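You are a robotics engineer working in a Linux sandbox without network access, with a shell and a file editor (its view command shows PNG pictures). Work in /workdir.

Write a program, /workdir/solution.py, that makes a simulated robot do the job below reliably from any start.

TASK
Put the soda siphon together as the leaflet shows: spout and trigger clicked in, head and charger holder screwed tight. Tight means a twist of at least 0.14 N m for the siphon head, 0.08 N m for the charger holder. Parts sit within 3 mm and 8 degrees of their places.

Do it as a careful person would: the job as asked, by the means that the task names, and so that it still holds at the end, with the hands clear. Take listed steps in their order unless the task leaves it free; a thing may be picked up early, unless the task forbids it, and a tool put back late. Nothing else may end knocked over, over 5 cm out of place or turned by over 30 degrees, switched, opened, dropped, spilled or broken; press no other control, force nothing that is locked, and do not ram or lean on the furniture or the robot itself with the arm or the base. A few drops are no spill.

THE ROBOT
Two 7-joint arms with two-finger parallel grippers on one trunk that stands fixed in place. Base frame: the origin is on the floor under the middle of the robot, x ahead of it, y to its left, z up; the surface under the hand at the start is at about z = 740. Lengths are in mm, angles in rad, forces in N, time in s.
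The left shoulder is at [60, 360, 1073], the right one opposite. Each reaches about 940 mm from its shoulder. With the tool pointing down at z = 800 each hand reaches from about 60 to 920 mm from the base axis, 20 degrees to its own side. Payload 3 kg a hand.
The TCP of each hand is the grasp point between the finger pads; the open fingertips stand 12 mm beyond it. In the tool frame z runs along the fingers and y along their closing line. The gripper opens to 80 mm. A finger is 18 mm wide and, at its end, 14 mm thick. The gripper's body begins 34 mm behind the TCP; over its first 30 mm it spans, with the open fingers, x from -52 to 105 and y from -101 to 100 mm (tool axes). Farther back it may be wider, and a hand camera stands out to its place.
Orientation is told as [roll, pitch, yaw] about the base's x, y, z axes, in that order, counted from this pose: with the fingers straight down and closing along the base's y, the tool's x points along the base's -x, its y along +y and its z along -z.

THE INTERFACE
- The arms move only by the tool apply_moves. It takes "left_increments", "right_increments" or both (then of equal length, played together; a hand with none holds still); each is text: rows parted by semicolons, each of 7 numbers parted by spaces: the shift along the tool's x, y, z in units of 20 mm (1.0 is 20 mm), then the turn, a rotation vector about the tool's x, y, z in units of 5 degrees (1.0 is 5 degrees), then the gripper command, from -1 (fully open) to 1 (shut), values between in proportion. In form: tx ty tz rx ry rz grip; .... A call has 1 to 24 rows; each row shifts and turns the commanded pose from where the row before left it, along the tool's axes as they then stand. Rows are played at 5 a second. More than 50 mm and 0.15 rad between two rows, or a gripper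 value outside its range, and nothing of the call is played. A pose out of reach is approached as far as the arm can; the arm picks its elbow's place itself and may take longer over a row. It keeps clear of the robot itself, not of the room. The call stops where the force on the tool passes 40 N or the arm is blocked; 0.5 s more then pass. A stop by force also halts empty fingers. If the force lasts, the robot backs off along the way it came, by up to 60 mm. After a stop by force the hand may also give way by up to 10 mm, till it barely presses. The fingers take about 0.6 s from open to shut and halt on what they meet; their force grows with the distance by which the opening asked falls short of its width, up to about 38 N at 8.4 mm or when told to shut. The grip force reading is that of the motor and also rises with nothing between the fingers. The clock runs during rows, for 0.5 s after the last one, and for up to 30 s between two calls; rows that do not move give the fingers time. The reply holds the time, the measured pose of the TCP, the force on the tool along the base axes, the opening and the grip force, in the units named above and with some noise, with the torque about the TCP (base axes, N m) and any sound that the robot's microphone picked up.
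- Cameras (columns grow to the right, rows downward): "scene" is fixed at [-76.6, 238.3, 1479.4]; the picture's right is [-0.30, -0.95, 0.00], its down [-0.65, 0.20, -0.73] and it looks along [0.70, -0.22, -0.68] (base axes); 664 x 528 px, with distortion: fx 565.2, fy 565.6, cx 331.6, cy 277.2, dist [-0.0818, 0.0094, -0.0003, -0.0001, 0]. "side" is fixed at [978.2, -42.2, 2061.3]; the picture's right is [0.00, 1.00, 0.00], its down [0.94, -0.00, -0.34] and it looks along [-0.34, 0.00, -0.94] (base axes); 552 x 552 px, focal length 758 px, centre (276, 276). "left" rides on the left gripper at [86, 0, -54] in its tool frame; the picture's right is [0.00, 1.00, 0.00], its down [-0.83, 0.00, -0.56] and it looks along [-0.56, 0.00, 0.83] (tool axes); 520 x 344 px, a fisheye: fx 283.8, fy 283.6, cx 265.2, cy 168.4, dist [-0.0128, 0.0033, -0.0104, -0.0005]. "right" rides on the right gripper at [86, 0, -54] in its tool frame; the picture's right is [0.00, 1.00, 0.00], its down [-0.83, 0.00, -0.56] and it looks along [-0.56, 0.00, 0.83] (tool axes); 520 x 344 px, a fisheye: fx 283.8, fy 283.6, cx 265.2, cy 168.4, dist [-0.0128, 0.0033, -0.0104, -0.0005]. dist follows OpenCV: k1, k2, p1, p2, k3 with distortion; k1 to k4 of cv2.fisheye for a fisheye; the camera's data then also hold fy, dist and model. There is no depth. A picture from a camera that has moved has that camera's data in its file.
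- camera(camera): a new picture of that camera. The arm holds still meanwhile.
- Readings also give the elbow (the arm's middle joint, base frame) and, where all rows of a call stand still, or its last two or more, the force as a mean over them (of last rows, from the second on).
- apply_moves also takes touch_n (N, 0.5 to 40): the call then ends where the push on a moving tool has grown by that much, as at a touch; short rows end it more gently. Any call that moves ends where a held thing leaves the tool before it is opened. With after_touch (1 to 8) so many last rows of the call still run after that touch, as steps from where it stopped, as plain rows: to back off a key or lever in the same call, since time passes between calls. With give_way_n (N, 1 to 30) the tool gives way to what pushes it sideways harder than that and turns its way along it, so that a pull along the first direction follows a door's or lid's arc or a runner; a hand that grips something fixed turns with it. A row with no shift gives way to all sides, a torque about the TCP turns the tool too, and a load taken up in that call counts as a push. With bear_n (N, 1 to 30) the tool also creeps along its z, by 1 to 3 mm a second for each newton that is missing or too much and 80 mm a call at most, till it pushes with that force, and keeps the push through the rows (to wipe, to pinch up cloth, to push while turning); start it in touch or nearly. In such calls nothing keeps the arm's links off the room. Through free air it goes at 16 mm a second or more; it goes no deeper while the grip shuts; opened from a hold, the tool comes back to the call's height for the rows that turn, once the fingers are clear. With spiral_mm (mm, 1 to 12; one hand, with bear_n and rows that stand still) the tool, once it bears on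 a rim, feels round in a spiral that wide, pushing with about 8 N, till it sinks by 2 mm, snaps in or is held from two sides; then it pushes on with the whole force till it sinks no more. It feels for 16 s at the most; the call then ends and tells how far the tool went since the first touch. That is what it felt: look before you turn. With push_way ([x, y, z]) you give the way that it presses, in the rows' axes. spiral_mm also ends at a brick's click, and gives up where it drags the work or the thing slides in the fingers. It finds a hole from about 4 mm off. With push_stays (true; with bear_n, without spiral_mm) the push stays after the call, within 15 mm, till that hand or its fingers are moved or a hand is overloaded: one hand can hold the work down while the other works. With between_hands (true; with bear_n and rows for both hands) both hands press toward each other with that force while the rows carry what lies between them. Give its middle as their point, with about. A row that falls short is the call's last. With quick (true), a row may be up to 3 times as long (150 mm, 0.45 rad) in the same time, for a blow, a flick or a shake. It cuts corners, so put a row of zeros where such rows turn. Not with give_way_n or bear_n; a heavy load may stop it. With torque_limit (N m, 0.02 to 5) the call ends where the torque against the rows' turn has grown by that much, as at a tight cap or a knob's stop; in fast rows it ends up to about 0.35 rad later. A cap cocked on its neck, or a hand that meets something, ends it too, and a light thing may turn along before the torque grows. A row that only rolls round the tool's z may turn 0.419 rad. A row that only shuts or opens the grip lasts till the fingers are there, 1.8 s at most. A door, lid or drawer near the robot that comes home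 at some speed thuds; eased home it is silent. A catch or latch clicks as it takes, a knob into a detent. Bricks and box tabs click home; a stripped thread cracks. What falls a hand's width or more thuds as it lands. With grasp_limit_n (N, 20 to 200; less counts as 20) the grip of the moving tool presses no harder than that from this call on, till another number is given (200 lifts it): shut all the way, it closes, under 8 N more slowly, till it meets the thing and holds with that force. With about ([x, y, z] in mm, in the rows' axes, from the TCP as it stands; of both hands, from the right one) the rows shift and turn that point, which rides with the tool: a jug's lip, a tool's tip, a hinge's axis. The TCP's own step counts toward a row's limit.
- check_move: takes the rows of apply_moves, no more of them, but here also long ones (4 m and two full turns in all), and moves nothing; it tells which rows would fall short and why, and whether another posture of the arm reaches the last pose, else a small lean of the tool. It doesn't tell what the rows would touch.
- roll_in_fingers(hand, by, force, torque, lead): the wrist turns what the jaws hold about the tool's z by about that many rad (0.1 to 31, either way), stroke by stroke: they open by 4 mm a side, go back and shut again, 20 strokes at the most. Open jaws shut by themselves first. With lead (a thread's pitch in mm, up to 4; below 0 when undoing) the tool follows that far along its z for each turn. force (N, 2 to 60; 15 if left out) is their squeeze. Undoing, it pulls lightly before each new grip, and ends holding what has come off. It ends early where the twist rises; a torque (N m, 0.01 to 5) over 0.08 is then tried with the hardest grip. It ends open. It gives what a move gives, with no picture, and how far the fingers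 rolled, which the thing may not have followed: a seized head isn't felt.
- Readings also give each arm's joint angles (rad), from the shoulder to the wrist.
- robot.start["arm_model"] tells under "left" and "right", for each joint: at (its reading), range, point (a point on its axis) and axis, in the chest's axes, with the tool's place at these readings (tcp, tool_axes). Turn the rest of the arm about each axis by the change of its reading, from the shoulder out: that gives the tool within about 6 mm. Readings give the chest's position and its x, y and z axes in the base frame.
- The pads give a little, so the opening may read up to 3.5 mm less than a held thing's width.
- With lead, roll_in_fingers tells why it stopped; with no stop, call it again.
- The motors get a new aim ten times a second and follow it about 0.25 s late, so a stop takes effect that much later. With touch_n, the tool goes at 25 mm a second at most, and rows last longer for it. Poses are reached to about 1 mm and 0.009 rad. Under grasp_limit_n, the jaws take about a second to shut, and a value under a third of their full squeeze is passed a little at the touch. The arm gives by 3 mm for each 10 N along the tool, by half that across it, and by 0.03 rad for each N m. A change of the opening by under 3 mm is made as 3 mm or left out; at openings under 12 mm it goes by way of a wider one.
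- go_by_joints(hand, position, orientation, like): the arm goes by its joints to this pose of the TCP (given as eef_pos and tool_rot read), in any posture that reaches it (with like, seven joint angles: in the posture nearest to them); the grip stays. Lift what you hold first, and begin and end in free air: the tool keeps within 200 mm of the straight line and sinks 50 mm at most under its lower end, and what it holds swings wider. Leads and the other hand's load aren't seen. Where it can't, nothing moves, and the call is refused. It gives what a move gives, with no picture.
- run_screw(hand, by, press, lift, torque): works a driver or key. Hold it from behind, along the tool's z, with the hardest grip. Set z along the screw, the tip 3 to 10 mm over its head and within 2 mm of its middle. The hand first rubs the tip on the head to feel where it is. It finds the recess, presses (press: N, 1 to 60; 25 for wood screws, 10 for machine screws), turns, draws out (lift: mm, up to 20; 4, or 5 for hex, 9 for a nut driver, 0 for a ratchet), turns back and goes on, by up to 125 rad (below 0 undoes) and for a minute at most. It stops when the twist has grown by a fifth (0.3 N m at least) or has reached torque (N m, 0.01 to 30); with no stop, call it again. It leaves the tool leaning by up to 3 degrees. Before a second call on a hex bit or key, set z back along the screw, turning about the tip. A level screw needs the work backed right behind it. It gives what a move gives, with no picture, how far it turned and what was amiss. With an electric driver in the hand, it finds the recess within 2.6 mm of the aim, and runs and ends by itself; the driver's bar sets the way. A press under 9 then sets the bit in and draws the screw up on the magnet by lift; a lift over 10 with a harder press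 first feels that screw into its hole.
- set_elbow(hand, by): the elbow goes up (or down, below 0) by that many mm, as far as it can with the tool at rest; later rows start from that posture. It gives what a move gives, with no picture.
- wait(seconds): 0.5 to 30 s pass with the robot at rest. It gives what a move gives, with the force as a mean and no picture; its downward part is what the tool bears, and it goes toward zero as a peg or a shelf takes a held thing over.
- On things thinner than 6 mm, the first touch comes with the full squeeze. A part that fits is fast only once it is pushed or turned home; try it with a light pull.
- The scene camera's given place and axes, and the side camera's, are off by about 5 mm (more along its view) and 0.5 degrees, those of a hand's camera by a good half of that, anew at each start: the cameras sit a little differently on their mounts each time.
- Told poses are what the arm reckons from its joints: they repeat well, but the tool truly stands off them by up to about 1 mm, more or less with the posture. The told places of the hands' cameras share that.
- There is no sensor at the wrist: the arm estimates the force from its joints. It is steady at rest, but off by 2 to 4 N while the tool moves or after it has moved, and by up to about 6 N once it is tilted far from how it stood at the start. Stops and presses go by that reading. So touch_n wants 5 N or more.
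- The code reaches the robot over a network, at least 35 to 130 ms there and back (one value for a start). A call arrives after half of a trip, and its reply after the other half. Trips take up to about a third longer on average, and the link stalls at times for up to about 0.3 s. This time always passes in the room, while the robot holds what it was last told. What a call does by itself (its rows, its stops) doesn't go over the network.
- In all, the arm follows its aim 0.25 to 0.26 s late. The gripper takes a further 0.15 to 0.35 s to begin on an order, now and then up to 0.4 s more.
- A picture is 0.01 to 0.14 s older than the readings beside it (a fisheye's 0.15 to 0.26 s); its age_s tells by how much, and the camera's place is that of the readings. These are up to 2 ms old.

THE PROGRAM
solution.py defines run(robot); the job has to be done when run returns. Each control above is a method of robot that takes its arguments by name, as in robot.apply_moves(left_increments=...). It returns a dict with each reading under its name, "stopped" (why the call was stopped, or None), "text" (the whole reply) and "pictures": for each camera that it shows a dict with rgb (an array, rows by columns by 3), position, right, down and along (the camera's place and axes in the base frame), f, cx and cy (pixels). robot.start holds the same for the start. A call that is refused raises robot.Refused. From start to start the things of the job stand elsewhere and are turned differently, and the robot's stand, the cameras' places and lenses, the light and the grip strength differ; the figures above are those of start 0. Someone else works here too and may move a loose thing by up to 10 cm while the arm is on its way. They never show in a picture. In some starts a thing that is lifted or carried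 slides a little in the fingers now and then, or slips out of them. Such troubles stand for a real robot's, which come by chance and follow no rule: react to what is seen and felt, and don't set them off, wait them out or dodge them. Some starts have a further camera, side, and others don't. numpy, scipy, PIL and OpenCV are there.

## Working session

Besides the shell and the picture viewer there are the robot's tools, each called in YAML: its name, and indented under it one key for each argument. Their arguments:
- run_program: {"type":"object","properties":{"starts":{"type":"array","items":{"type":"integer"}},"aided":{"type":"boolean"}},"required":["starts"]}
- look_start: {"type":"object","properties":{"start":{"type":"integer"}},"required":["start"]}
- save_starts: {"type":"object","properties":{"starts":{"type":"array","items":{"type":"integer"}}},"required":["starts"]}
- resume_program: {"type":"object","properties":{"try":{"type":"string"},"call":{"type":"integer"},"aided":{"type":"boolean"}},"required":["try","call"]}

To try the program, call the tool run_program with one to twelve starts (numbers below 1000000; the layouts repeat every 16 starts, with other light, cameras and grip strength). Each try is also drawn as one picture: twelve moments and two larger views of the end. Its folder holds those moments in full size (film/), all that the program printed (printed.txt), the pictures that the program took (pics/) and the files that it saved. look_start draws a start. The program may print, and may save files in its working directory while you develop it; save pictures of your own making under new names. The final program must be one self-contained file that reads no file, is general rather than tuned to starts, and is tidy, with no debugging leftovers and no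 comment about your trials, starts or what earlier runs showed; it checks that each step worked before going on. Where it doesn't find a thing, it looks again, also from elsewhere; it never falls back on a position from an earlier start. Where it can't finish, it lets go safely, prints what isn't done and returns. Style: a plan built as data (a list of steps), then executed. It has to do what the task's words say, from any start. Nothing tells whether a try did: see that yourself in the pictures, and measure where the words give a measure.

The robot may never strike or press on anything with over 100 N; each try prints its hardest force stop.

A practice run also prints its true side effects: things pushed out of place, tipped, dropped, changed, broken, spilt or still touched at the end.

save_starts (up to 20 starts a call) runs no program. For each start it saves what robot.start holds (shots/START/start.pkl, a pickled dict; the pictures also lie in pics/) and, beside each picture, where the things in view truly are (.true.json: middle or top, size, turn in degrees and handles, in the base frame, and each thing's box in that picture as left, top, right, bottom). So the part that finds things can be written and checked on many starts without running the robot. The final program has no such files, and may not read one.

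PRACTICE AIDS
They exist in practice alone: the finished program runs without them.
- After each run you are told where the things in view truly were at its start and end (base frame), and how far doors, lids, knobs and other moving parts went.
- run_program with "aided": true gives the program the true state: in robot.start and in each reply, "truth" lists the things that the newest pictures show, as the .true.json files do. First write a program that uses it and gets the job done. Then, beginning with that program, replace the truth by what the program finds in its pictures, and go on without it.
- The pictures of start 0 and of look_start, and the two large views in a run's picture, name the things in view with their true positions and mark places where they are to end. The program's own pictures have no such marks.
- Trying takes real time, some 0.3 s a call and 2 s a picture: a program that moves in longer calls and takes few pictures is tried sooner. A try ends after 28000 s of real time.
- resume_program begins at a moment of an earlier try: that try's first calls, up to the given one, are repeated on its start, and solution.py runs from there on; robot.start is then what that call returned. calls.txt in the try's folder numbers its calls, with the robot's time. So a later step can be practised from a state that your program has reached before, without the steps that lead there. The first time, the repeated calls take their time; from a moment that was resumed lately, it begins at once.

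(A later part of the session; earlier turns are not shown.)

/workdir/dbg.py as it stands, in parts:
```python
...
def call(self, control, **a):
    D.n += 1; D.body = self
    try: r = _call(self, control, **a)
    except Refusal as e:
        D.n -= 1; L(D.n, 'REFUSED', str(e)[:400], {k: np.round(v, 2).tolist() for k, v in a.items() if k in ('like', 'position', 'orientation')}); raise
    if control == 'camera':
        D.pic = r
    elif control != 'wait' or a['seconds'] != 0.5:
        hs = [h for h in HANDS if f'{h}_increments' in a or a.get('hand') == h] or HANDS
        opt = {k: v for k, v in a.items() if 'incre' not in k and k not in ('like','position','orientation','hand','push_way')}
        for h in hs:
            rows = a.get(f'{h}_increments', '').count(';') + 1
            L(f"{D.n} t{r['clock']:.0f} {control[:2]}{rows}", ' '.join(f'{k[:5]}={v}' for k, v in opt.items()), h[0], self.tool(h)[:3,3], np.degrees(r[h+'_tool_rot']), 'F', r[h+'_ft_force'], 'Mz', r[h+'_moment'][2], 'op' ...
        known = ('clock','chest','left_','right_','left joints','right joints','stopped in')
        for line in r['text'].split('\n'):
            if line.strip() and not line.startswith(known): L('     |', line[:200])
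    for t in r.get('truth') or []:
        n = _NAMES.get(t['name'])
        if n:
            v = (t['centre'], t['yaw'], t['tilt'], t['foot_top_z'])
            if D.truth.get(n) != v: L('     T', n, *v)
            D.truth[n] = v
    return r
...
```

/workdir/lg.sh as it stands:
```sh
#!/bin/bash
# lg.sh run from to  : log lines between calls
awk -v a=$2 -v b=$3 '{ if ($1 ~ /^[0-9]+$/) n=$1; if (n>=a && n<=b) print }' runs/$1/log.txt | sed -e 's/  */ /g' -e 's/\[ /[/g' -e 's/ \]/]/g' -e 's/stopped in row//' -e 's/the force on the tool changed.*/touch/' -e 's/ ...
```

```bash
cd /workdir && sed -i 's/| sed -e/| grep -v "stops so far" | sed -e/' lg.sh && sed -i "s/'stopped in')/'stopped in','stops so far')/" dbg.py && ./lg.sh 021_start24 355 368 170 | grep -v "T s\|T tube"; echo ...;  ./lg.sh 021_start24 369 851 170 | grep "bear_\|T bottle\|!!\|====\|track head\|stroke" | sed -n 1,200p | awk '/click the spout/{skip=1} /screw the holder/{skip=0} !skip' | cut -c1-150
```

```text
355 t645 ap3 l [296.9 -63.2 979.8] [-0.1 0.1 89.1] F [2.4, -0.1, -2.0] Mz 0.19 op 65.5 q7 -3.03 
357 look l view 67
 track head 0.66 mid [297.8 -62.3 933.9] [297.7 -64.3 905.9] z[0.0, 0.0, 1.0] yaw179.1 moved [1.1 -0.2 -0.1] [0. 0. -0.1]
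358 t649 ap9 l [296.7 -63.5 979.8] [0.3 -0.3 -90.8] F [2.2, -0.2, 1.4] Mz 0.14 op 65.5 q7 -0.35 
359 t650 ap3 touch=10 l [297.2 -64.3 953.6] [0. 0.3 -91.3] F [1.3, -0.3, 1.5] Mz 0.03 op 65.5 q7 -0.5 
360 t652 ap6 touch=7 l [297.4 -64.1 935.9] [0. 0.3 -90.7] F [-0.1, 0.1, 0.6] Mz -0.02 op 65.5 q7 -0.65 
361 t654 ap1 grasp=200 l [297.5 -64. 935.9] [0. 0.3 -90.7] F [0.2, 0.3, 0.8] Mz -0.02 op 49.5 q7 -0.65 
> stroke left head
362 t655 ap1 bear_=15 torqu=0.25 l [298. -65.3 936.1] [-0.1 0.1 -105.2] F [-1.5, 5.2, 14.9] Mz -0.1 op 49.5 q7 -0.9 
 T bottle [298.0, -66.0, 830.0] -94.0 0 [740.0, 921.0]
 T head [299.0, -64.0, 934.0] -15.0 0 [905.0, 962.0]
363 t656 ap23 bear_=29 torqu=0.25 l [299.3 -66.1 933.4] [-0.1 -0.3 -114.4] F [-0.1, -1.0, 0.1] Mz -0.03 op 49.5 q7 -1.07 STOP  3 (left hand): the force on the tool passed
 T bottle [299.0, -67.0, 830.0] -95.0 0 [740.0, 920.0]
 T head [300.0, -65.0, 933.0] -24.0 0 [905.0, 961.0]
!! stroke the left hand was stopped:  3 (left hand): the force on the tool passed its limit at 40 N (the readings are from after the stop); the commanded pose is now the 
364 t657 ap1 l [299.3 -66.2 933.8] [0. -0.3 -114.4] F [-0.2, -0.8, 1.3] Mz 0.02 op 65.5 q7 -1.07 
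 T bottle [302.0, -68.0, 832.0] -95.0 2 [739.0, 924.0]
 T head [307.0, -68.0, 935.0] -24.0 2 [906.0, 964.0]
365 t659 ap4 l [299.3 -65.9 978.2] [-0.1 -0.3 -114.4] F [0.8, -1.9, -1.6] Mz 0.18 op 65.5 q7 -0.81 
 T bottle [308.0, -70.0, 830.0] -95.0 0 [740.0, 920.0]
 T head [309.0, -68.0, 933.0] -24.0 0 [905.0, 961.0]
> recover
>> withdraw
366 t660 ap6 l [300.2 -65.5 1087.6] [-0.1 -0.4 -114.4] F [1.6, 0.1, -3.0] Mz -0.03 op 65.5 q7 -0.67 
367 t665 go1 l [296.8 -63. 1087.9] [-0.1 0. -114.6] F [1.5, -0.1, 0.0] Mz 0.0 op 65.5 q7 -0.95 
368 t666 ap5 l [298.4 -64.2 980.7] [-0.2 0.1 -114.6] F [-0.4, -1.0, -1.2] Mz 0.0 op 65.5 q7 -0.94 
...
 track head 0.69 mid [308.6 -67.9 934.2] [307.8 -69.7 906.2] z[0.0, 0.0, 1.0] yaw155.9 moved [10.1 -5.5 0.4] [0. 0. 0.5]
> stroke left head
376 t678 ap23 bear_=29 torqu=0.25 l [308.8 -72.3 933.2] [0.7 0.1 -150.2] F [-0.3, -0.5, 0.9] Mz 0.0 op 49.5 q7 -1.56 STOP  11 (left hand): torque
 T bottle [309.0, -71.0, 831.0] -94.0 1 [740.0, 921.0]
377 t680 ap10 bear_=29 torqu=0.25 l [311.7 -73.1 933.1] [1.5 0.4 -156.9] F [2.2, 0.5, -1.2] Mz 0.03 op 49.5 q7 -1.68 STOP  4 (left hand): torque
 T bottle [313.0, -72.0, 830.0] -101.0 1 [740.0, 921.0]
378 t682 ap10 bear_=29 torqu=0.25 l [315.6 -78.2 932.3] [2.2 1.3 -176.2] F [5.2, -2.7, 29.9] Mz 0.1 op 49.5 q7 -2.01 
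 T bottle [317.0, -79.0, 830.0] -114.0 0 [740.0, 920.0]
379 t684 ap10 bear_=29 torqu=0.25 l [315.5 -78.8 932.3] [2.2 1.4 -179.9] F [1.6, -1.3, 0.2] Mz 0.26 op 49.5 q7 -2.08 STOP  3 (left hand): torque
 T bottle [316.0, -80.0, 830.0] -114.0 0 [740.0, 920.0]
 = stroke True turned 1095 cpu0
 T bottle [316.0, -83.0, 831.0] -114.0 2 [739.0, 923.0]
 T bottle [316.0, -102.0, 830.0] -114.0 0 [740.0, 920.0]
 track head 0.17 mid [302.4 -71.5 934.5] [300.6 -70.6 906.5] z[0.0, 0.0, 1.0] yaw64.0 moved [-7.1 -0.9 0.7] [0. 0. -26.]
 track head 0.77 mid [317.4 -101.9 933.4] [315.4 -101.9 905.4] z[0.0, 0.0, 1.0] yaw90.3 moved [0.1 0.1 0.1] [0. 0. 0.6]
 track head 0.70 mid [318.2 -101.1 933.2] [316.2 -101.1 905.2] z[0.0, 0.0, 1.0] yaw90.2 moved [0.9 0.7 -0.2] [0. 0. -0.1]
> stroke left head
423 t751 ap23 bear_=29 torqu=0.25 l [316.7 -101.6 935.1] [0.2 -0.2 -3.2] F [0.2, 0.0, -1.0] Mz 0.11 op 49.5 q7 1.03 STOP  3 (left hand): torque
 T bottle [316.0, -102.0, 830.0] -116.0 0 [740.0, 920.0]
424 t754 ap10 bear_=29 torqu=0.25 l [319.6 -104.3 932.7] [0. -0.6 -18.4] F [0.7, -0.9, -1.2] Mz 0.21 op 49.5 q7 0.77 STOP  9 (left hand): torque
 T bottle [320.0, -105.0, 830.0] -123.0 0 [740.0, 920.0]
425 t756 ap10 bear_=29 torqu=0.25 l [321.7 -107.2 932.7] [0. -1.1 -26.2] F [0.2, -2.2, -1.5] Mz 0.09 op 49.5 q7 0.64 STOP  6 (left hand): torque
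 T bottle [322.0, -108.0, 830.0] -131.0 0 [740.0, 920.0]
 = stroke True turned 1122 cpu0
 T bottle [324.0, -105.0, 832.0] -131.0 2 [739.0, 924.0]
 T bottle [327.0, -97.0, 830.0] -131.0 0 [740.0, 920.0]
 track head 0.61 mid [328.5 -97.3 933.3] [326.7 -96.5 905.3] z[0.0, 0.0, 1.0] yaw65.3 moved [10.4 4.7 0.2] [0. 0. 1.5]
 track head 0.62 mid [328.4 -97.4 933.3] [326.5 -96.9 905.3] z[0.01, 0.01, 1.0] yaw65.3 moved [-0.2 -0.4 0.] [0. 0.7 -0.]
==== screw the holder tight (after call 690)
 track head 0.71 mid [328.7 -96.6 933.] [326.9 -95.8 905.] z[0.0, 0.0, 1.0] yaw64.6 moved [-0.1 0.9 -0.4] [0. 0. 0.9]
 T bottle [327.0, -96.0, 830.0] -132.0 0 [740.0, 920.0]
> stroke left holder
705 t1214 ap8 bear_=15 torqu=0.25 l [327.4 -95.8 1014.2] [0.1 0. 9.4] F [0.4, -1.5, 0.3] Mz 0.08 op 28.9 q7 1.21 STOP  3 (left hand): torque
706 t1216 ap10 bear_=29 torqu=0.25 l [328.2 -97.5 1013.5] [-0.2 -0.6 -10.9] F [-0.7, 5.2, 29.6] Mz 0.03 op 28.9 q7 0.86 
 T bottle [327.0, -97.0, 830.0] -132.0 0 [740.0, 921.0]
707 t1219 ap8 bear_=15 torqu=0.25 l [327.1 -97. 1012.7] [0. 0. -175.8] F [-0.3, 2.5, 15.5] Mz -0.06 op 28.9 q7 -2.02 
 T bottle [327.0, -97.0, 830.0] -132.0 0 [740.0, 920.0]
708 t1220 ap3 bear_=15 torqu=0.25 l [327.5 -97.2 1012.5] [0. 0.2 123.1] F [-0.8, 3.0, 15.0] Mz 0.05 op 28.9 q7 -3.09 
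 T bottle [327.0, -97.0, 830.0] -132.0 0 [740.0, 921.0]
 = stroke False turned 277 cpu0
 T bottle [327.0, -97.0, 830.0] -132.0 0 [740.0, 920.0]
 track head 0.62 mid [328.3 -96.8 932.9] [326.5 -95.9 904.9] z[0.0, 0.0, 1.0] yaw64.3 moved [-0.4 -0.1 -0.] [0. 0. -0.3]
> stroke left holder
718 t1236 ap8 bear_=15 torqu=0.25 l [326.6 -96.8 1011.5] [0.1 -0.5 -63.3] F [1.1, 0.1, -1.3] Mz 0.06 op 29.2 q7 -0.06 STOP  6 (left hand): torque
719 t1239 ap10 bear_=29 torqu=0.25 l [328.1 -98.2 1004.5] [0.2 -1.3 -83.1] F [-3.2, 2.1, 29.6] Mz 0.04 op 28.9 q7 -0.41 
 T bottle [328.0, -98.0, 830.0] -133.0 0 [740.0, 920.0]
720 t1241 ap7 bear_=15 torqu=0.25 l [327.8 -97.2 1003.7] [0.1 0.8 123.2] F [-0.5, 3.7, 14.8] Mz 0.09 op 28.9 q7 -3.08 
 = stroke False turned 557 cpu0
 track head 0.64 mid [329.1 -97.8 933.] [327.3 -96.9 905.] z[0.0, 0.0, 1.0] yaw63.6 moved [0.8 -1. 0.] [0. 0. -0.7]
> stroke left holder
730 t1258 ap8 bear_=15 torqu=0.25 l [327.8 -98. 1011.2] [0. -0.2 -122.6] F [1.6, 1.1, 13.6] Mz 0.07 op 29.2 q7 -1.09 
 T bottle [328.0, -98.0, 830.0] -133.0 0 [740.0, 921.0]
731 t1260 ap6 bear_=15 torqu=0.25 l [327.9 -97.8 1010.2] [0.1 0.4 122.8] F [1.2, 1.3, 16.4] Mz -0.07 op 29.2 q7 -3.09 
 T bottle [328.0, -98.0, 830.0] -133.0 0 [740.0, 920.0]
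 = stroke False turned 837 cpu0
 track head 0.63 mid [329.4 -98. 932.9] [327.7 -97.1 904.9] z[0.0, 0.0, 1.0] yaw63.1 moved [0.4 -0.2 -0.1] [0. 0. -0.5]
> stroke left holder
743 t1276 ap8 bear_=15 torqu=0.25 l [328.2 -98. 1010.1] [0. 0.1 11.8] F [-0.7, 0.9, 0.0] Mz -0.08 op 29.6 q7 1.26 STOP  3 (left hand): torque
744 t1280 ap10 bear_=29 torqu=0.25 l [329. -99.3 1000.3] [0. -0.3 -8.5] F [0.4, 4.7, 28.7] Mz 0.03 op 28.9 q7 0.93 
 T bottle [329.0, -99.0, 830.0] -133.0 0 [740.0, 921.0]
745 t1282 ap6 bear_=15 torqu=0.25 l [328.2 -99. 999.4] [-0.1 -0.2 -140.9] F [-0.3, 2.7, 16.6] Mz 0.0 op 28.9 q7 -1.38 
746 t1287 ap23 bear_=29 torqu=0.25 l [331.2 -101. 997.9] [0.2 0.6 149.3] F [0.8, -2.5, 0.6] Mz 0.03 op 28.9 q7 -2.59 STOP  19 (left hand): torque
 T bottle [332.0, -102.0, 830.0] -142.0 0 [740.0, 920.0]
747 t1288 ap10 bear_=29 torqu=0.25 l [332. -101.9 997.9] [0.1 1. 145.6] F [1.2, -0.9, 1.8] Mz 0.09 op 28.9 q7 -2.64 STOP  4 (left hand): torque
 T bottle [332.0, -102.0, 830.0] -146.0 0 [740.0, 920.0]
748 t1290 ap10 bear_=29 torqu=0.25 l [335.5 -104.9 996.] [0.1 1.7 136.9] F [3.3, -1.6, -0.4] Mz 0.13 op 28.9 q7 -2.79 STOP  6 (left hand): torque
 T bottle [336.0, -106.0, 830.0] -153.0 0 [740.0, 920.0]
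 = stroke True turned 1102 cpu0
 T bottle [336.0, -107.0, 830.0] -153.0 0 [740.0, 920.0]
 track head 0.35 mid [336.3 -106.9 932.6] [334.6 -105.9 904.6] z[0.0, 0.0, 1.0] yaw58.9 moved [6.9 -8.7 -0.3] [0. 0. -4.3]
 track head 0.63 mid [336.8 -108. 933.6] [335.4 -106.5 905.6] z[0.0, 0.0, 1.0] yaw43.0 moved [-0. -0.2 1.] [0. 0. -20.3]
 track head 0.62 mid [336.8 -108. 933.7] [335.4 -106.6 905.7] z[0.0, 0.0, 1.0] yaw43.1 moved [0. -0.1 0.1] [0. 0. 0.]
> stroke left holder
793 t1364 ap23 bear_=29 torqu=0.25 l [336.4 -109.1 990.6] [-0.2 -0.3 2.4] F [-1.4, -0.4, -1.1] Mz 0.11 op 29.2 q7 1.1 STOP  11 (left hand): torque
 T bottle [337.0, -110.0, 830.0] -163.0 0 [740.0, 920.0]
794 t1366 ap10 bear_=29 torqu=0.25 l [340.3 -111.3 990.4] [-0.3 -0.7 -5.1] F [2.3, 0.2, -0.5] Mz -0.06 op 29.2 q7 0.97 STOP  5 (left hand): torque
 T bottle [341.0, -112.0, 830.0] -170.0 0 [740.0, 920.0]
795 t1367 ap10 bear_=29 torqu=0.25 l [341.2 -112. 990.6] [-0.2 -0.7 -8.2] F [0.5, -0.5, -0.5] Mz 0.04 op 29.2 q7 0.92 STOP  3 (left hand): torque
 T bottle [342.0, -113.0, 830.0] -173.0 0 [740.0, 920.0]
 = stroke True turned 1147 cpu0
 track head 0.36 mid [342.7 -114. 933.] [341.6 -112.4 905.] z[0.0, 0.0, 1.0] yaw32.5 moved [6.2 -5.8 -0.6] [0. 0. -10.5]
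 track head 0.59 mid [341.6 -114.2 933.7] [340.8 -112.3 905.7] z[0.0, 0.0, 1.0] yaw22.8 moved [-0.3 -0. 0.5] [0. 0. -40.5]
 track head 0.72 mid [342.1 -114.5 933.2] [341.3 -112.6 905.2] z[0.0, 0.0, 1.0] yaw22.6 moved [0.5 -0.3 -0.4] [0. 0. -0.2]
> stroke left holder
839 t1437 ap23 bear_=29 torqu=0.25 l [342.8 -113.6 1008.6] [-0.4 -0.1 25.6] F [0.2, 3.0, -0.9] Mz 0.05 op 28.9 q7 1.49 STOP  3 (left hand): torque
 T bottle [343.0, -114.0, 830.0] -177.0 0 [740.0, 920.0]
840 t1438 ap10 bear_=29 torqu=0.25 l [345. -115.6 1007.9] [-0.6 -0.4 19.6] F [1.0, 1.0, 1.1] Mz 0.16 op 28.9 q7 1.39 STOP  4 (left hand): torque
 T bottle [346.0, -116.0, 830.0] 178.0 0 [740.0, 920.0]
841 t1442 ap10 bear_=29 torqu=0.25 l [347.3 -116.8 990.3] [-0.7 -1. 0.3] F [-0.9, 0.0, 22.0] Mz 0.2 op 29.6 q7 1.06 
 T bottle [348.0, -118.0, 830.0] 172.0 0 [740.0, 920.0]
842 t1444 ap10 bear_=29 torqu=0.25 l [348. -118.3 990.4] [-0.6 -1. -5.3] F [1.8, -2.0, 0.4] Mz -0.02 op 29.6 q7 0.96 STOP  4 (left hand): torque
 T bottle [349.0, -119.0, 830.0] 168.0 0 [740.0, 920.0]
 = stroke True turned 1183 cpu0
 track head 0.48 mid [348.8 -120.6 933.1] [348.7 -118.6 905.1] z[0.0, 0.0, 1.0] yaw4.9 moved [7.4 -5.9 -0.1] [0. 0. -17.7]
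==== take the hands clear (after call 851)
```

```bash
cd /workdir && cat tw.py; python3 tw.py runs/021_start{19,20,21,22,23,24,25,27,30,31} 2>&1 | tail -12; for d in runs/021_start*; do echo -n "$d: "; grep "T bottle" $d/log.txt | awk '{printf "%s", $7}' | tr -d 0; echo; done; grep -n -B8 "stiff but" runs/021_start23/log.txt | cut -c1-170
```

```text
import sys,re
for run in sys.argv[1:]:
    T={}; out=[]; cur=None; hist=[]
    def rel(n): return T[n]-T['bottle' if n=='head' else 'head']
    for l in open(f'runs/{run}/log.txt'):
        m=re.match(r'\s+T (\w+) \[.*?\] (\S+) (\S+)',l)
        if m: T[m[1]]=float(m[2])
        elif l.startswith('===='):
            if cur: out.append(f'{cur} '+' '.join(f'{(x-r0+180)%360-180:+.0f}' for x in hist[-4:]+[rel(cur)]))
            m=re.match(r'==== screw the (\w+)',l); cur=m and m[1]; hist=[]
            if cur: r0=rel(cur)
        elif cur and 'bear_=26' in l: pend=1
        elif cur and re.match(r'\d+ t',l) and globals().get('pend'): hist.append(rel(cur)); pend=0
    print(run,' | '.join(out))
Traceback (most recent call last):
  File "/workdir/tw.py", line 5, in <module>
    for l in open(f'runs/{run}/log.txt'):
             ~~~~^^^^^^^^^^^^^^^^^^^^^^^
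FileNotFoundError: [Errno 2] No such file or directory: 'runs/runs/021_start19/log.txt'
runs/021_start17: 12
runs/021_start19: 
runs/021_start20: 
runs/021_start21: 1
runs/021_start22: 11
runs/021_start23: 2222
runs/021_start24: 121122
runs/021_start25: 1
runs/021_start26: 
runs/021_start27: 21
runs/021_start30: 
runs/021_start31: 2
```

```bash
cd /workdir && cat src/e_vision.py src/f_finder.py
```

```text
# ---------------------------------------------------------------- pictures

def sample(image, pixels):
    pixels = np.asarray(pixels, np.float32)
    flat = pixels.reshape(-1, 2)
    width = 1024
    padded = np.pad(flat, ((0, -len(flat) % width + width), (0, 0))).reshape(-1, width, 2)
    values = cv2.remap(image, padded, None, cv2.INTER_LINEAR, borderMode=cv2.BORDER_REPLICATE)
    return values.reshape(-1, *image.shape[2:])[:len(flat)].reshape(pixels.shape[:-1] + image.shape[2:])


class View:
    """One picture of a hand's fisheye camera."""

    def __init__(self, picture, hand, tool, opening, mount=CAMERA_MOUNT):
        self.picture, self.hand, self.tool, self.opening = picture, hand, tool, opening
        self.rgb = picture["rgb"]
        self.focal = np.array([picture["f"], picture.get("fy", picture["f"])])
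        self.centre = np.array([picture["cx"], picture["cy"]])
        self.lens = np.r_[np.asarray(picture["dist"])[::-1], 1.0]
        self.frame = tool @ mount

    def recalibrated(self, mount, offset):
        return View(self.picture, self.hand, pose(offset) @ self.tool, self.opening, mount)

    @property
    def eye(self):
        return self.frame[:3, 3]

    def project(self, points):
        local = (points - self.eye) @ self.frame[:3, :3]
        angle = np.minimum(np.arctan2(norm(local[..., :2]), local[..., 2]), 1.3)
        return self.centre + self.focal * unit(local[..., :2]) * (angle * np.polyval(self.lens, angle ** 2))[..., None]

    def rays(self, pixels):
        """Directions in the camera's own axes."""
        flat = (pixels - self.centre) / self.focal
        angle = bent = norm(flat)
        for _ in range(8):
            angle = bent / np.polyval(self.lens, angle ** 2)
        return np.concatenate([unit(flat) * np.sin(angle)[..., None], np.cos(angle)[..., None]], -1)

    @cached_property
    def smooth(self):
        return cv2.GaussianBlur(self.rgb.astype(np.float32), (0, 0), 0.6)

    @cached_property
    def free(self):
        """Where the picture shows something other than the hand itself."""
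        height, width = self.rgb.shape[:2]
        pixels = np.dstack(np.meshgrid(np.arange(width), np.arange(height)))
        mask = (norm((pixels - self.centre) / self.focal) < 1.02).astype(np.uint8)
        mask[:3] = mask[-3:] = mask[:, :3] = mask[:, -3:] = 0
        for solid in finger_solids(self.opening) + HAND_BODY[:1]:
            corners = carry(self.tool @ solid.frame, lattice(-np.array(solid.half), solid.half, 8))
            cv2.fillConvexPoly(mask, cv2.convexHull(np.round(self.project(corners)).astype(np.int32)), 0)
        return cv2.erode(mask, np.ones((5, 5), np.uint8)).astype(np.float32)

    @cached_property
    def grain(self):
        """The edges' strength from 0 to 1, as a vector at twice the angle of their normal."""
        logs = np.log(self.smooth + 20)
        dx, dy = (cv2.Sobel(logs, cv2.CV_32F, k, 1 - k) / 8 for k in (1, 0))
        field = np.dstack([np.sum(dx * dx - dy * dy, 2), np.sum(2 * dx * dy, 2)])
        return field / (norm(field)[..., None] + 0.05 ** 2) * self.free[..., None]

    @cached_property
    def looks(self):
        """For each pixel: redness, yellowness, brightness against the picture's, and edges round it."""
        red, green, blue = np.log(self.smooth + 8).transpose(2, 0, 1)
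        return np.dstack([red - green, green - blue, red - np.percentile(red, 75).astype(np.float32),
                          cv2.GaussianBlur(norm(self.grain), (0, 0), 2.0)])

    def shows(self, points, blockers=()):
        seen = sample(self.free, self.project(points)) > 0.99
        for solid in blockers:
            if solid.distance(self.eye) > 10:
                seen &= ~solid.hides(points, self.eye)
        return seen

    def outline(self, shape, place, blockers=()):
        """The shape's edges in this picture: points in the shape's frame, pixels, normals, weights."""
        points, along, outer = shape.edges(carry(inverse(place), self.eye))
        world = carry(place, points)
        pixels = self.project(world)
        run = self.project(carry(place, points + 0.1 * along)) - pixels
        scale = norm(run) * 10 * norm(world - self.eye) / self.focal[0]
        seen = self.shows(world, blockers) & (scale > 0.25)
        weights = np.minimum(scale, 1) * np.where(outer, 1.0, 0.6)
        return points[seen], pixels[seen], unit(run[seen, ::-1] * [1, -1]), weights[seen]

    def contrast(self, pixels, normals, offsets):
        """How sharply the colour changes across each edge, at offsets along its normal, from 0 to 1."""
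        lines = pixels[:, None] + normals[:, None] * offsets[:, None]
        side = np.stack([normals[:, 1], -normals[:, 0]], 1)[:, None]
        ahead, behind = (sum(sample(self.smooth, lines + 0.7 * way * normals[:, None] + k * side) for k in (-1, 1)) / 2
                         for way in (1, -1))
        return norm(ahead - behind) / (norm(ahead + behind) / 2 + 60)


# ---------------------------------------------------------------- fitting a shape to pictures

@dataclass
class Fit:
    place: np.ndarray
    score: float


def best_of(fits):
    return max(fits, key=lambda found: found.score, default=Fit(np.eye(4), 0.0))


def nearest_edges(view, pixels, normals, reach):
    """For each edge point, the offset to the best edge close by, and how good that edge is."""
    offsets = np.arange(-np.ceil(2 * reach) - 1, np.ceil(2 * reach) + 1.1, 0.5)
    strength = view.contrast(pixels, normals, offsets)
    before, middle, after = strength[:, :-2], strength[:, 1:-1], strength[:, 2:]
    peaks = offsets[1:-1] + 0.25 * (after - before) / np.maximum(2 * middle - before - after, 1e-9)
    merit = np.where((middle >= before) & (middle > after), middle ** 2 / (middle ** 2 + 0.06 ** 2), 0)
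    peaks = np.where(merit > 0, peaks, 0)
    best = (merit * middle ** 0.3 * np.exp(-0.5 * (peaks / reach) ** 2)).argmax(1)
    rows = np.arange(len(best))
    return peaks[rows, best], merit[rows, best]


def fit(shape, start, views, spread, reach=4.0, blockers=(), pivot=None):
    """Moves a shape until its edges lie on those of the pictures.

    spread says how far it may shift (mm) and turn (degrees), along the base's axes or those of pivot.
    """
    pivot = pose(carry(start, shape.middle)) if pivot is None else pivot
    scale = np.array(spread, float) * np.r_[np.ones(3), np.radians(np.ones(3))]
    rest = inverse(pivot) @ start

    def placed(amounts):
        return pivot @ nudge(amounts * scale) @ rest

    amounts, score = np.zeros(6), 0.0
    for width in np.r_[np.geomspace(max(reach, 1.0), 1.0, 5), 1.0, 1.0]:
        place = placed(amounts)
        tried = np.array([placed(amounts + 0.01 * axis) for axis in np.eye(6)])
        rows = []
        for view in views:
            points, pixels, normals, weights = view.outline(shape, place, blockers)
            if len(points) > 5:
                moved = view.project(points @ tried[:, :3, :3].transpose(0, 2, 1) + tried[:, None, :3, 3])
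                slopes = np.sum((moved - pixels) * normals, -1).T / 0.01
                rows.append((slopes, *nearest_edges(view, pixels, normals, width), weights))
        if not rows:
            return Fit(start, 0.0)
        slopes, offsets, merit, weights = (np.concatenate(column) for column in zip(*rows))
        score = float(np.sum(weights * merit * np.exp(-0.5 * offsets ** 2)) / weights.sum())
        step = np.zeros(6)
        for _ in range(4):
            trust = weights * merit / (1 + ((offsets - slopes @ step) / (0.8 * width)) ** 2) ** 2 / width ** 2
            step = np.linalg.solve((slopes.T * trust) @ slopes + np.eye(6), (slopes.T * trust) @ offsets - amounts)
        amounts = amounts + step
    return Fit(placed(amounts), score)


# ---------------------------------------------------------------- calibration of the hand cameras

def match_views(views):
    """Pairs of rays that show the same spot: the two views' numbers, the two rays and their accuracy."""
    finder = cv2.SIFT_create(nfeatures=900, contrastThreshold=0.02)
    found = []
    for view in views:
        spots, marks = finder.detectAndCompute(cv2.cvtColor(view.rgb, cv2.COLOR_RGB2GRAY), view.free.astype(np.uint8))
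        if len(spots) < 8:
            found.append(None)
            continue
        found.append((view.rays(np.array([spot.pt for spot in spots]) - 0.25),
                      np.sqrt(marks / marks.sum(1, keepdims=True)), np.array([spot.size for spot in spots])))
    pairs = []
    for i, j in itertools.combinations([k for k, item in enumerate(found) if item], 2):
        base = views[j].eye - views[i].eye
        if not 40 < norm(base) < 450:
            continue
        (rays_i, marks_i, size_i), (rays_j, marks_j, size_j) = found[i], found[j]
        planes = unit(np.cross(base, rays_i @ views[i].frame[:3, :3].T))
        alike = np.where(np.abs(planes @ views[j].frame[:3, :3] @ rays_j.T) < 0.08, marks_i @ marks_j.T, 0)
        best = alike.argmax(1)
        second, first = np.sqrt(np.maximum(2 - 2 * np.sort(alike, 1)[:, -2:], 0)).T
        keep = np.flatnonzero((first < 0.75 * second) & (first < 0.49) & (alike.argmax(0)[best] == np.arange(len(best))))
        accuracy = (0.25 + 0.02 * (size_i[keep] + size_j[best[keep]])) / views[i].focal[0]
        pairs.append((np.full(len(keep), i), np.full(len(keep), j), rays_i[keep], rays_j[best[keep]], accuracy))
    if not pairs:
        raise Trouble("the pictures have nothing in common")
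    return [np.concatenate(column) for column in zip(*pairs)]


def calibrate(views):
    """Finds how each camera sits on its hand and how far the two arms' readings disagree.

    Also gives the spots in space that the pictures agree on.
    """
    first, second, rays_a, rays_b, accuracy = match_views(views)
    side = np.array([HANDS.index(view.hand) for view in views])
    told = np.array([view.tool @ CAMERA_MOUNT for view in views])
    mount_spread = np.array([4, 4, 4, 0.008, 0.008, 0.008])
    view_spread = np.array([0.15, 0.15, 0.15, 0.0003, 0.0003, 0.0003])

    def mounts(values):
        return np.array([nudge(six * mount_spread) for six in values[:12].reshape(2, 6)])

    def sight_lines(values):
        frames, own = told @ mounts(values)[side], values[15:].reshape(-1, 6) * view_spread
        eyes = frames[:, :3, 3] + np.outer(side - 0.5, values[12:15]) + own[:, :3]
        axes = Rotation.from_rotvec(own[:, 3:]).as_matrix() @ frames[:, :3, :3]
        return (eyes[first], np.einsum("nab,nb->na", axes[first], rays_a),
                eyes[second], np.einsum("nab,nb->na", axes[second], rays_b))

    def misses(values):
        eye_a, a, eye_b, b = sight_lines(values)
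        base = unit(eye_b - eye_a)
        across_a, across_b = np.cross(base, a), np.cross(base, b)
        return np.sum(across_a * b, 1) / np.hypot(norm(across_a), norm(across_b)) / accuracy

    values = np.zeros(15 + 6 * len(views))
    for index, width in enumerate((20, 8, 4, 2, 1.5, 1.5, 1.5, 1.5)):
        miss = misses(values)
        if index in (0, 3):
            slopes = np.column_stack([(misses(values + 1e-3 * axis) - miss) / 1e-3 for axis in np.eye(len(values))])
        weighted = slopes.T / (1 + (miss / width) ** 2) ** 2 / 3
        values -= np.linalg.solve(weighted @ slopes + np.eye(len(values)), weighted @ miss + values)
    eye_a, a, eye_b, b = sight_lines(values)
    normal = np.cross(a, b)
    depth = np.sum(np.cross(eye_b - eye_a, b) * normal, 1) / np.maximum(norm(normal) ** 2, 1e-9)
    good = (np.abs(misses(values)) < 2) & (norm(normal) > 0.2) & (depth > 80)
    return (dict(zip(HANDS, CAMERA_MOUNT @ mounts(values))), dict(zip(HANDS, np.outer((-0.5, 0.5), values[12:15]))),
            (eye_a + depth[:, None] * a)[good])


# ---------------------------------------------------------------- finding things in pictures

FOUND = 0.36
NEAREST, FARTHEST = 150.0, 1020.0


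def paint(name, looks):
    """How much some pixels look like the thing, from 0 to 1."""
    low, high = np.array(PAINTS[name], np.float32).T
    return np.prod(np.clip(0.5 + np.minimum(looks - low, high - looks) / np.float32(PAINT_BLUR), 0, 1), -1)


def judged(name, found, views, blockers):
    """A fit, marked down where the colour inside its outline is not the thing's."""
    points = carry(found.place, SHAPES[name].balls[:, :3])
    looks = np.concatenate([sample(view.looks, view.project(points[view.shows(points, blockers)])) for view in views])
    agreement = paint(name, looks).mean() if len(looks) else 0.0
    return Fit(found.place, found.score * min(1.0, 0.4 + 2 * agreement))


def likely_spots(name, rest, views, middle, radius):
    """The places round a middle where the pictures agree on the thing's colour, best first."""
    shape, step = SHAPES[name], 4.0
    line = np.arange(-radius, radius + step, step)
    spots = (middle + np.dstack([*np.meshgrid(line, line), np.zeros((len(line),) * 2)])).astype(np.float32)
    top = carry(rest, shape.points)[:, 2].max()
    total = np.zeros(spots.shape[:2] + (2,)) + [0, 1]
    for view in views:
        image = np.dstack([paint(name, view.looks) * view.free, view.free])
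        for height in (0.5 * top, 0.85 * top):
            total += sample(image, view.project(spots + np.float32(height * Z)))
    agreed, width = total[..., 0] / total[..., 1], max(np.median(shape.size) / 4, 6) / step
    agreed = ndimage.gaussian_filter(agreed, 0.7 * width) - 0.8 * ndimage.gaussian_filter(agreed, 2.5 * width)
    peaks = (agreed == ndimage.maximum_filter(agreed, int(4 * max(width, 3)) + 1)) & (agreed > 0.15 * agreed.max())
    return spots[peaks][np.argsort(-agreed[peaks])].astype(float)


def nearest_views(views, point, blockers, count=8):
    showing = [view for view in views if view.shows(point[None], blockers)[0]]
    return sorted(showing, key=lambda view: norm(view.eye - point))[:count]


def slide(shape, starts, views, shifts, step, blockers):
    """Each start, shifted to where its outline matches the pictures best; the best of them first."""
    marks, totals = np.zeros((len(starts), len(shifts))), np.full(len(starts), 1.0)
    for view in views:
        blur = 0.35 * step * view.focal[0] / norm(view.eye - starts[0][:3, 3])
        grain = cv2.GaussianBlur(view.grain, (0, 0), blur)
        for index, start in enumerate(starts):
            outline = view.outline(shape, start, blockers)
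            points, pixels, normals, weights = (column[::max(1, len(column) // 60)] for column in outline)
            slopes = view.project(carry(start, points)[:, None] + np.eye(3)) - pixels[:, None]
            wanted = np.column_stack([normals[:, 0] ** 2 - normals[:, 1] ** 2, 2 * normals[:, 0] * normals[:, 1]])
            marks[index] += np.einsum("psk,pk->s", sample(grain, pixels[:, None] + shifts @ slopes),
                                      wanted * weights[:, None])
            totals[index] += weights.sum()
    return [pose(shifts[marks[k].argmax()]) @ starts[k] for k in np.argsort(-marks.max(1) / totals)]


def track(shape, starts, shifts, views, spread, blockers, pivot=None):
    """Fits a shape where it was, at the first start, unless another start or a shift of it fits clearly better."""
    still = fit(shape, starts[0], views, spread, 4.0, blockers, pivot)
    moved = best_of(fit(shape, start, views, spread, 3.0, blockers, pivot)
                    for start in slide(shape, starts, views, shifts, 2.0, blockers)[:2])
    return moved if moved.score > still.score + 0.03 else still


def spins_unseen(name, place):
    return name in ROUND and abs(place[2, 2]) > 0.9


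def freedom(name, place, scene):
    """How far a loose thing may be off a guess: on the block, or off the table, it may be raised or lean."""
    spin = 0 if spins_unseen(name, place) else 6
    if scene.on_block(name, place) or carry(place, SHAPES[name].points)[:, 2].min() > scene.table + 5:
        return 3, 3, 4, 6, 6, spin
    return 3, 3, 0.3, 0, 0, spin


def examine(name, rests, spot, views, scene):
    """The best fit of a thing near a spot."""
    shape, blockers = SHAPES[name], scene.blockers(name)
    views = nearest_views(views, spot + carry(rests[0], shape.middle), blockers)
    if len(views) < 2:
        return best_of([])
    radius = 10 + 0.4 * np.ptp(carry(rests[0], shape.points)[:, :2], axis=0).max()
    step = max(3.0, radius / 11)
    starts = [pose(spot) @ turn(Z, yaw) @ rest for rest in rests
              for yaw in ([0] if spins_unseen(name, rest) else range(0, 360, 15))]
    shifts = lattice((-radius, -radius, 0), (radius, radius, 0), step)
    if any(scene.on_block(name, start) for start in starts):
        shifts = np.vstack([shifts, shifts + PLATE_TOP * Z])
    fits = (fit(shape, start, views, freedom(name, start, scene), 4.0, blockers)
            for start in slide(shape, starts, views[:5], shifts, step, blockers)[:4])
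    found = best_of(found for found in fits if scene.may_be_at(name, found.place))
    if found.score > 0:
        found = fit(shape, found.place, views, freedom(name, found.place, scene), 3.0, blockers)
    return judged(name, found, views, blockers)


def find(name, ups, views, scene, middle, radius):
    """The best fit of a thing that lies with one of some sides up, within a radius of a middle."""
    rests = [SHAPES[name].resting(up) for up in ups]
    spots = likely_spots(name, rests[0], views, np.r_[middle[:2], scene.table], radius)
    spots = [spot for spot in spots
             if NEAREST < spot[0] < FARTHEST and scene.has_room(name, np.r_[spot + 12 * Z, 3][None], ["block"])]
    return best_of(examine(name, rests, spot, views, scene) for spot in spots[:4 if name == "bottle" else 7])


def find_leaflet(spots, table):
    """Solids for the leaning leaflet and for the unseen room behind it."""
    spots = spots[spots[:, 2] > table + 15]
    if len(spots) < 50:
        return []
    corners = spots[np.random.default_rng(0).integers(len(spots), size=(400, 3))]
    normals = unit(np.cross(corners[:, 1] - corners[:, 0], corners[:, 2] - corners[:, 0]))
    near = np.abs(normals @ spots.T - np.sum(normals * corners[:, 0], 1)[:, None]) < 3
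    sheet = spots[near[(near.sum(1) * (np.abs(np.abs(normals[:, 2]) - 0.5) < 0.35)).argmax()]]
    if len(sheet) < 50:
        return []
    middle = sheet.mean(0)
    normal = np.linalg.svd(sheet - middle, full_matrices=False)[2][2]
    axes = axes_zy(normal * np.sign(normal[2]), Z)
    foot = middle - axes[:, 1] * (middle[2] - table) / axes[2, 1]
    ends = np.percentile((sheet - foot) @ axes[:, 0], (0.5, 99.5))
    far = norm(foot[:2] + np.outer(ends, axes[:2, 0])).argmax()
    low, high = ends + np.where(np.arange(2) == far, 300, 32) * (-1, 1)
    depth, height = LEAFLET_LENGTH * norm(axes[:2, 1]), LEAFLET_LENGTH * axes[2, 1]
    level = pose(foot, axes_zy(Z, axes[:, 1]))
    return [box((low, 0, -60), (high, LEAFLET_LENGTH, 1), pose(foot, axes)),
            box((low, depth, 0), (high, 1000, height), level),
            box((low - 200, depth + 60, 0), (high + 200, 1000, height), level)]
```

```bash
cd /workdir && python3 tw.py 021_start{17,19,20,21,22,23,24,25,27,30,31} 2>&1 | tail -12; grep -n "misfit head" runs/021_start23/log.txt; n=$(grep -n "3.4 mm aside" runs/021_start23/log.txt | head -1 | cut -d: -f1); sed -n "$((n-32)),${n}p" runs/021_start23/log.txt | sed -e 's/  */ /g' | grep -v "T s\|T tube" | cut -c1-170; grep "!!" runs/021_start{19,21,27,30,31}/log.txt | cut -c1-150
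```

```text
021_start17 head +0
021_start19 head +1 | holder +1
021_start20 head +0 | holder -1
021_start21 head +0 | holder -1
021_start22 head +1 | holder -1
021_start23 head +0 | holder +0
021_start24 head +0 | holder -1
021_start25 head +6 | holder +0
021_start27 head +0 | holder +0
021_start30 head +6 | holder +1
021_start31 head +0 | holder +0
544:   = misfit head 6.1 mm high, 0.4 mm aside and 0 degrees askew
869:   = misfit head 0.1 mm high, 3.4 mm aside and 0 degrees askew
923:   = misfit head 0.4 mm high, 0.2 mm aside and 0 degrees askew
 T head [579.0, -217.0, 933.0] -2.0 0 [905.0, 961.0]
492 t882 ap10 bear_=29 torqu=0.25 r [ 583.7 -216.3 931.9] [-1.7 -0.7 77.1] F [0.3, 2.0, 1.5] Mz 0.06 op 49.7 q7 -1.07 STOP stopped in row 6 (right hand): the torque grew 
 T bottle [584.0, -217.0, 830.0] -119.0 0 [740.0, 920.0]
 T head [584.0, -215.0, 933.0] -11.0 0 [905.0, 961.0]
 = stroke True turned 1141 cpu0
493 t883 ap1 r [ 583.7 -216.2 932. ] [-1.9 -0.7 77. ] F [-0.1, 1.3, 2.8] Mz 0.07 op 65.5 q7 -1.07 
 T bottle [587.0, -218.0, 831.0] -119.0 2 [739.0, 924.0]
 T head [592.0, -217.0, 934.0] -11.0 2 [905.0, 963.0]
494 t884 ap3 r [ 582.3 -216.3 976.2] [-1.6 -0.7 77.1] F [1.1, 0.3, -1.3] Mz -0.1 op 65.9 q7 -1.07 
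 T bottle [598.0, -220.0, 830.0] -119.0 0 [740.0, 920.0]
 T head [598.0, -218.0, 933.0] -11.0 0 [905.0, 961.0]
> watch right
495 t886 ap1 l [ 299.5 521.2 1253.2] [ 0. -0.1 0.1] F [0.5, 0.7, -1.9] Mz -0.13 op 79.6 q7 -0.57 
496 t889 go1 l [ 411.4 -52.7 1112.1] [ -0.2 -43.8 -44.7] F [1.4, -1.3, -0.7] Mz -0.1 op 79.6 q7 -0.43 
497 t891 ap8 l [453.3 -97.1 999.2] [ -0.1 -43.8 -45.1] F [1.4, 0.5, -1.4] Mz -0.28 op 79.6 q7 -1.23 
 = watch 280 cpu1
499 look r view 92
501 look l view 93
 track head 0.38 mid [ 594.7 -215.5 932.5] [ 594.3 -217.4 904.5] z[0.0, 0.0, 1.0] yaw169.0 moved [17.1 2.3 -0.4] [0. 0. 1.7]
 track head 0.61 mid [ 597.6 -217.4 933. ] [ 597.1 -219.4 905. ] z[0.01, 0.0, 1.0] yaw168.6 moved [ 2.8 -1.9 0.6] [ 0.1 -0.3 -0.4]
 = misfit head 0.1 mm high, 3.4 mm aside and 0 degrees askew
runs/021_start19/log.txt:!! hand_over the trigger leaves no room for the right hand
runs/021_start21/log.txt:!! set_down the seal slipped out of the right hand
runs/021_start21/log.txt:!! confirm the spout is not where it was
runs/021_start21/log.txt:!! insert the charger slipped out of the right hand
runs/021_start21/log.txt:!! plan_pick no hand can get at the charger
runs/021_start21/log.txt:!! confirm the holder lies otherwise than it did
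runs/021_start27/log.txt:!! confirm the charger is not where it was
runs/021_start27/log.txt:!! plan_pick no hand can get at the charger
runs/021_start30/log.txt:!! insert go_by_joints was refused: it found no way there; nothing moved
runs/021_start31/log.txt:!! insert the spout does not go in
```

```bash
cd /workdir; for s in 25 30; do echo "== $s"; awk '/==== set the head/{p=1} /==== click the spout/{p=0} p' runs/021_start$s/log.txt | grep "bear_\|T bottle\|T head\|====\|= stroke" | sed -e 's/  */ /g' -e 's/stopped in row//' -e 's/the torque grew.*/torque/' > /tmp/a.txt; grep -n -B3 "==== screw" /tmp/a.txt | cut -c1-150; tail -22 /tmp/a.txt | cut -c1-150; done
```

```text
== 25
15- T head [339.0, -33.0, 939.0] -135.0 1 [911.0, 968.0]
16- T bottle [336.0, -31.0, 830.0] -38.0 0 [740.0, 920.0]
17- T head [337.0, -33.0, 939.0] -135.0 0 [911.0, 967.0]
18:==== screw the head tight (after call 270)
 T bottle [334.0, -32.0, 830.0] -42.0 0 [740.0, 920.0]
 T head [332.0, -30.0, 934.0] 37.0 0 [906.0, 962.0]
 T head [332.0, -31.0, 934.0] 37.0 0 [906.0, 962.0]
 T bottle [333.0, -32.0, 830.0] -42.0 0 [740.0, 920.0]
 T head [331.0, -31.0, 934.0] 37.0 0 [906.0, 962.0]
345 t597 ap5 bear_=15 torqu=0.25 l [334.2 -32.9 934.6] [ -0.2 0.1 -165.4] F [1.1, -0.5, 8.7] Mz 0.0 op 49.6 q7 -1.98 
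 T bottle [334.0, -33.0, 830.0] -43.0 0 [740.0, 920.0]
 T head [336.0, -32.0, 933.0] -75.0 0 [905.0, 961.0]
346 t601 ap16 bear_=29 torqu=0.25 l [336.2 -34.6 933.8] [ 0.1 0.2 139.5] F [-0.8, 0.2, 0.4] Mz 0.05 op 49.6 q7 -2.94 STOP  15 (left hand): torque
 T bottle [336.0, -34.0, 830.0] -46.0 0 [740.0, 920.0]
 T head [337.0, -35.0, 933.0] -130.0 0 [905.0, 961.0]
 = stroke False turned 1075 cpu0
356 t615 ap23 bear_=29 torqu=0.25 l [337.5 -36.5 934.5] [ -0.4 -0.3 -48.4] F [-0.3, -0.4, 1.3] Mz -0.17 op 49.6 q7 0.08 STOP  3 (left hand): torque
 T bottle [337.0, -37.0, 830.0] -50.0 0 [740.0, 920.0]
 T head [339.0, -38.0, 933.0] -138.0 0 [905.0, 961.0]
357 t617 ap10 bear_=29 torqu=0.25 l [339.7 -37.1 934.5] [ -0.4 -0.6 -51.7] F [-0.5, 0.4, 2.7] Mz -0.01 op 49.6 q7 0.01 STOP  4 (left hand): torque
 T bottle [339.0, -37.0, 830.0] -52.0 0 [740.0, 920.0]
 T head [341.0, -39.0, 933.0] -142.0 0 [905.0, 961.0]
358 t619 ap10 bear_=29 torqu=0.25 l [343.4 -40. 934.2] [ -0.3 -1.2 -60.3] F [-0.3, -1.3, 0.3] Mz 0.01 op 49.6 q7 -0.16 STOP  5 (left hand): torque
 T bottle [343.0, -40.0, 830.0] -59.0 0 [740.0, 920.0]
 T head [344.0, -42.0, 933.0] -150.0 0 [905.0, 961.0]
 = stroke True turned 1095 cpu0
== 30
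14- T head [512.0, 327.0, 939.0] -30.0 0 [911.0, 967.0]
15- T bottle [511.0, 324.0, 830.0] 23.0 0 [740.0, 920.0]
16- T head [512.0, 326.0, 939.0] -30.0 0 [911.0, 967.0]
17:==== screw the head tight (after call 223)
 T head [511.0, 323.0, 934.0] 104.0 0 [906.0, 962.0]
287 t465 ap1 bear_=15 torqu=0.25 l [513.5 323.7 933.9] [ 0.2 0.4 179.4] F [-0.8, 4.0, 12.9] Mz -0.1 op 49.7 q7 -3.09 
 T head [511.0, 323.0, 934.0] 89.0 0 [906.0, 962.0]
 = stroke False turned 961 cpu0
 T bottle [513.0, 324.0, 830.0] 20.0 0 [740.0, 920.0]
 T head [510.0, 324.0, 934.0] 89.0 0 [906.0, 962.0]
 T bottle [513.0, 323.0, 830.0] 20.0 0 [740.0, 920.0]
 T head [511.0, 323.0, 934.0] 89.0 0 [906.0, 962.0]
 T bottle [512.0, 323.0, 830.0] 20.0 0 [740.0, 920.0]
297 t480 ap3 bear_=15 torqu=0.25 l [512.9 323.5 936. ] [ 0.2 -0.6 -59.7] F [-4.8, 2.8, 14.9] Mz -0.06 op 49.7 q7 -1.0 
 T bottle [513.0, 323.0, 830.0] 19.0 0 [740.0, 920.0]
 T head [512.0, 324.0, 933.0] 30.0 0 [905.0, 962.0]
298 t484 ap23 bear_=29 torqu=0.25 l [513.3 323.3 927.8] [ 0.3 -0.1 -108.9] F [-1.9, 0.9, -0.6] Mz -0.05 op 49.7 q7 -1.84 STOP  14 (left hand): torque
 T bottle [513.0, 323.0, 830.0] 21.0 0 [740.0, 920.0]
 T head [514.0, 325.0, 933.0] -18.0 0 [905.0, 961.0]
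299 t486 ap10 bear_=29 torqu=0.25 l [515.6 324.4 927.9] [ 0.3 -0.1 -114.5] F [-4.3, 0.8, 0.4] Mz -0.09 op 49.7 q7 -1.94 STOP  4 (left hand): torque
 T bottle [516.0, 324.0, 830.0] 18.0 0 [740.0, 920.0]
 T head [517.0, 326.0, 933.0] -24.0 0 [905.0, 961.0]
300 t488 ap10 bear_=29 torqu=0.25 l [518.8 325.1 928.1] [ 0.3 -0.1 -123.1] F [-4.1, 0.2, 0.3] Mz 0.04 op 49.7 q7 -2.09 STOP  6 (left hand): torque
 T bottle [519.0, 325.0, 830.0] 14.0 0 [740.0, 920.0]
 T head [520.0, 327.0, 933.0] -33.0 0 [905.0, 961.0]
 = stroke True turned 1083 cpu0
```

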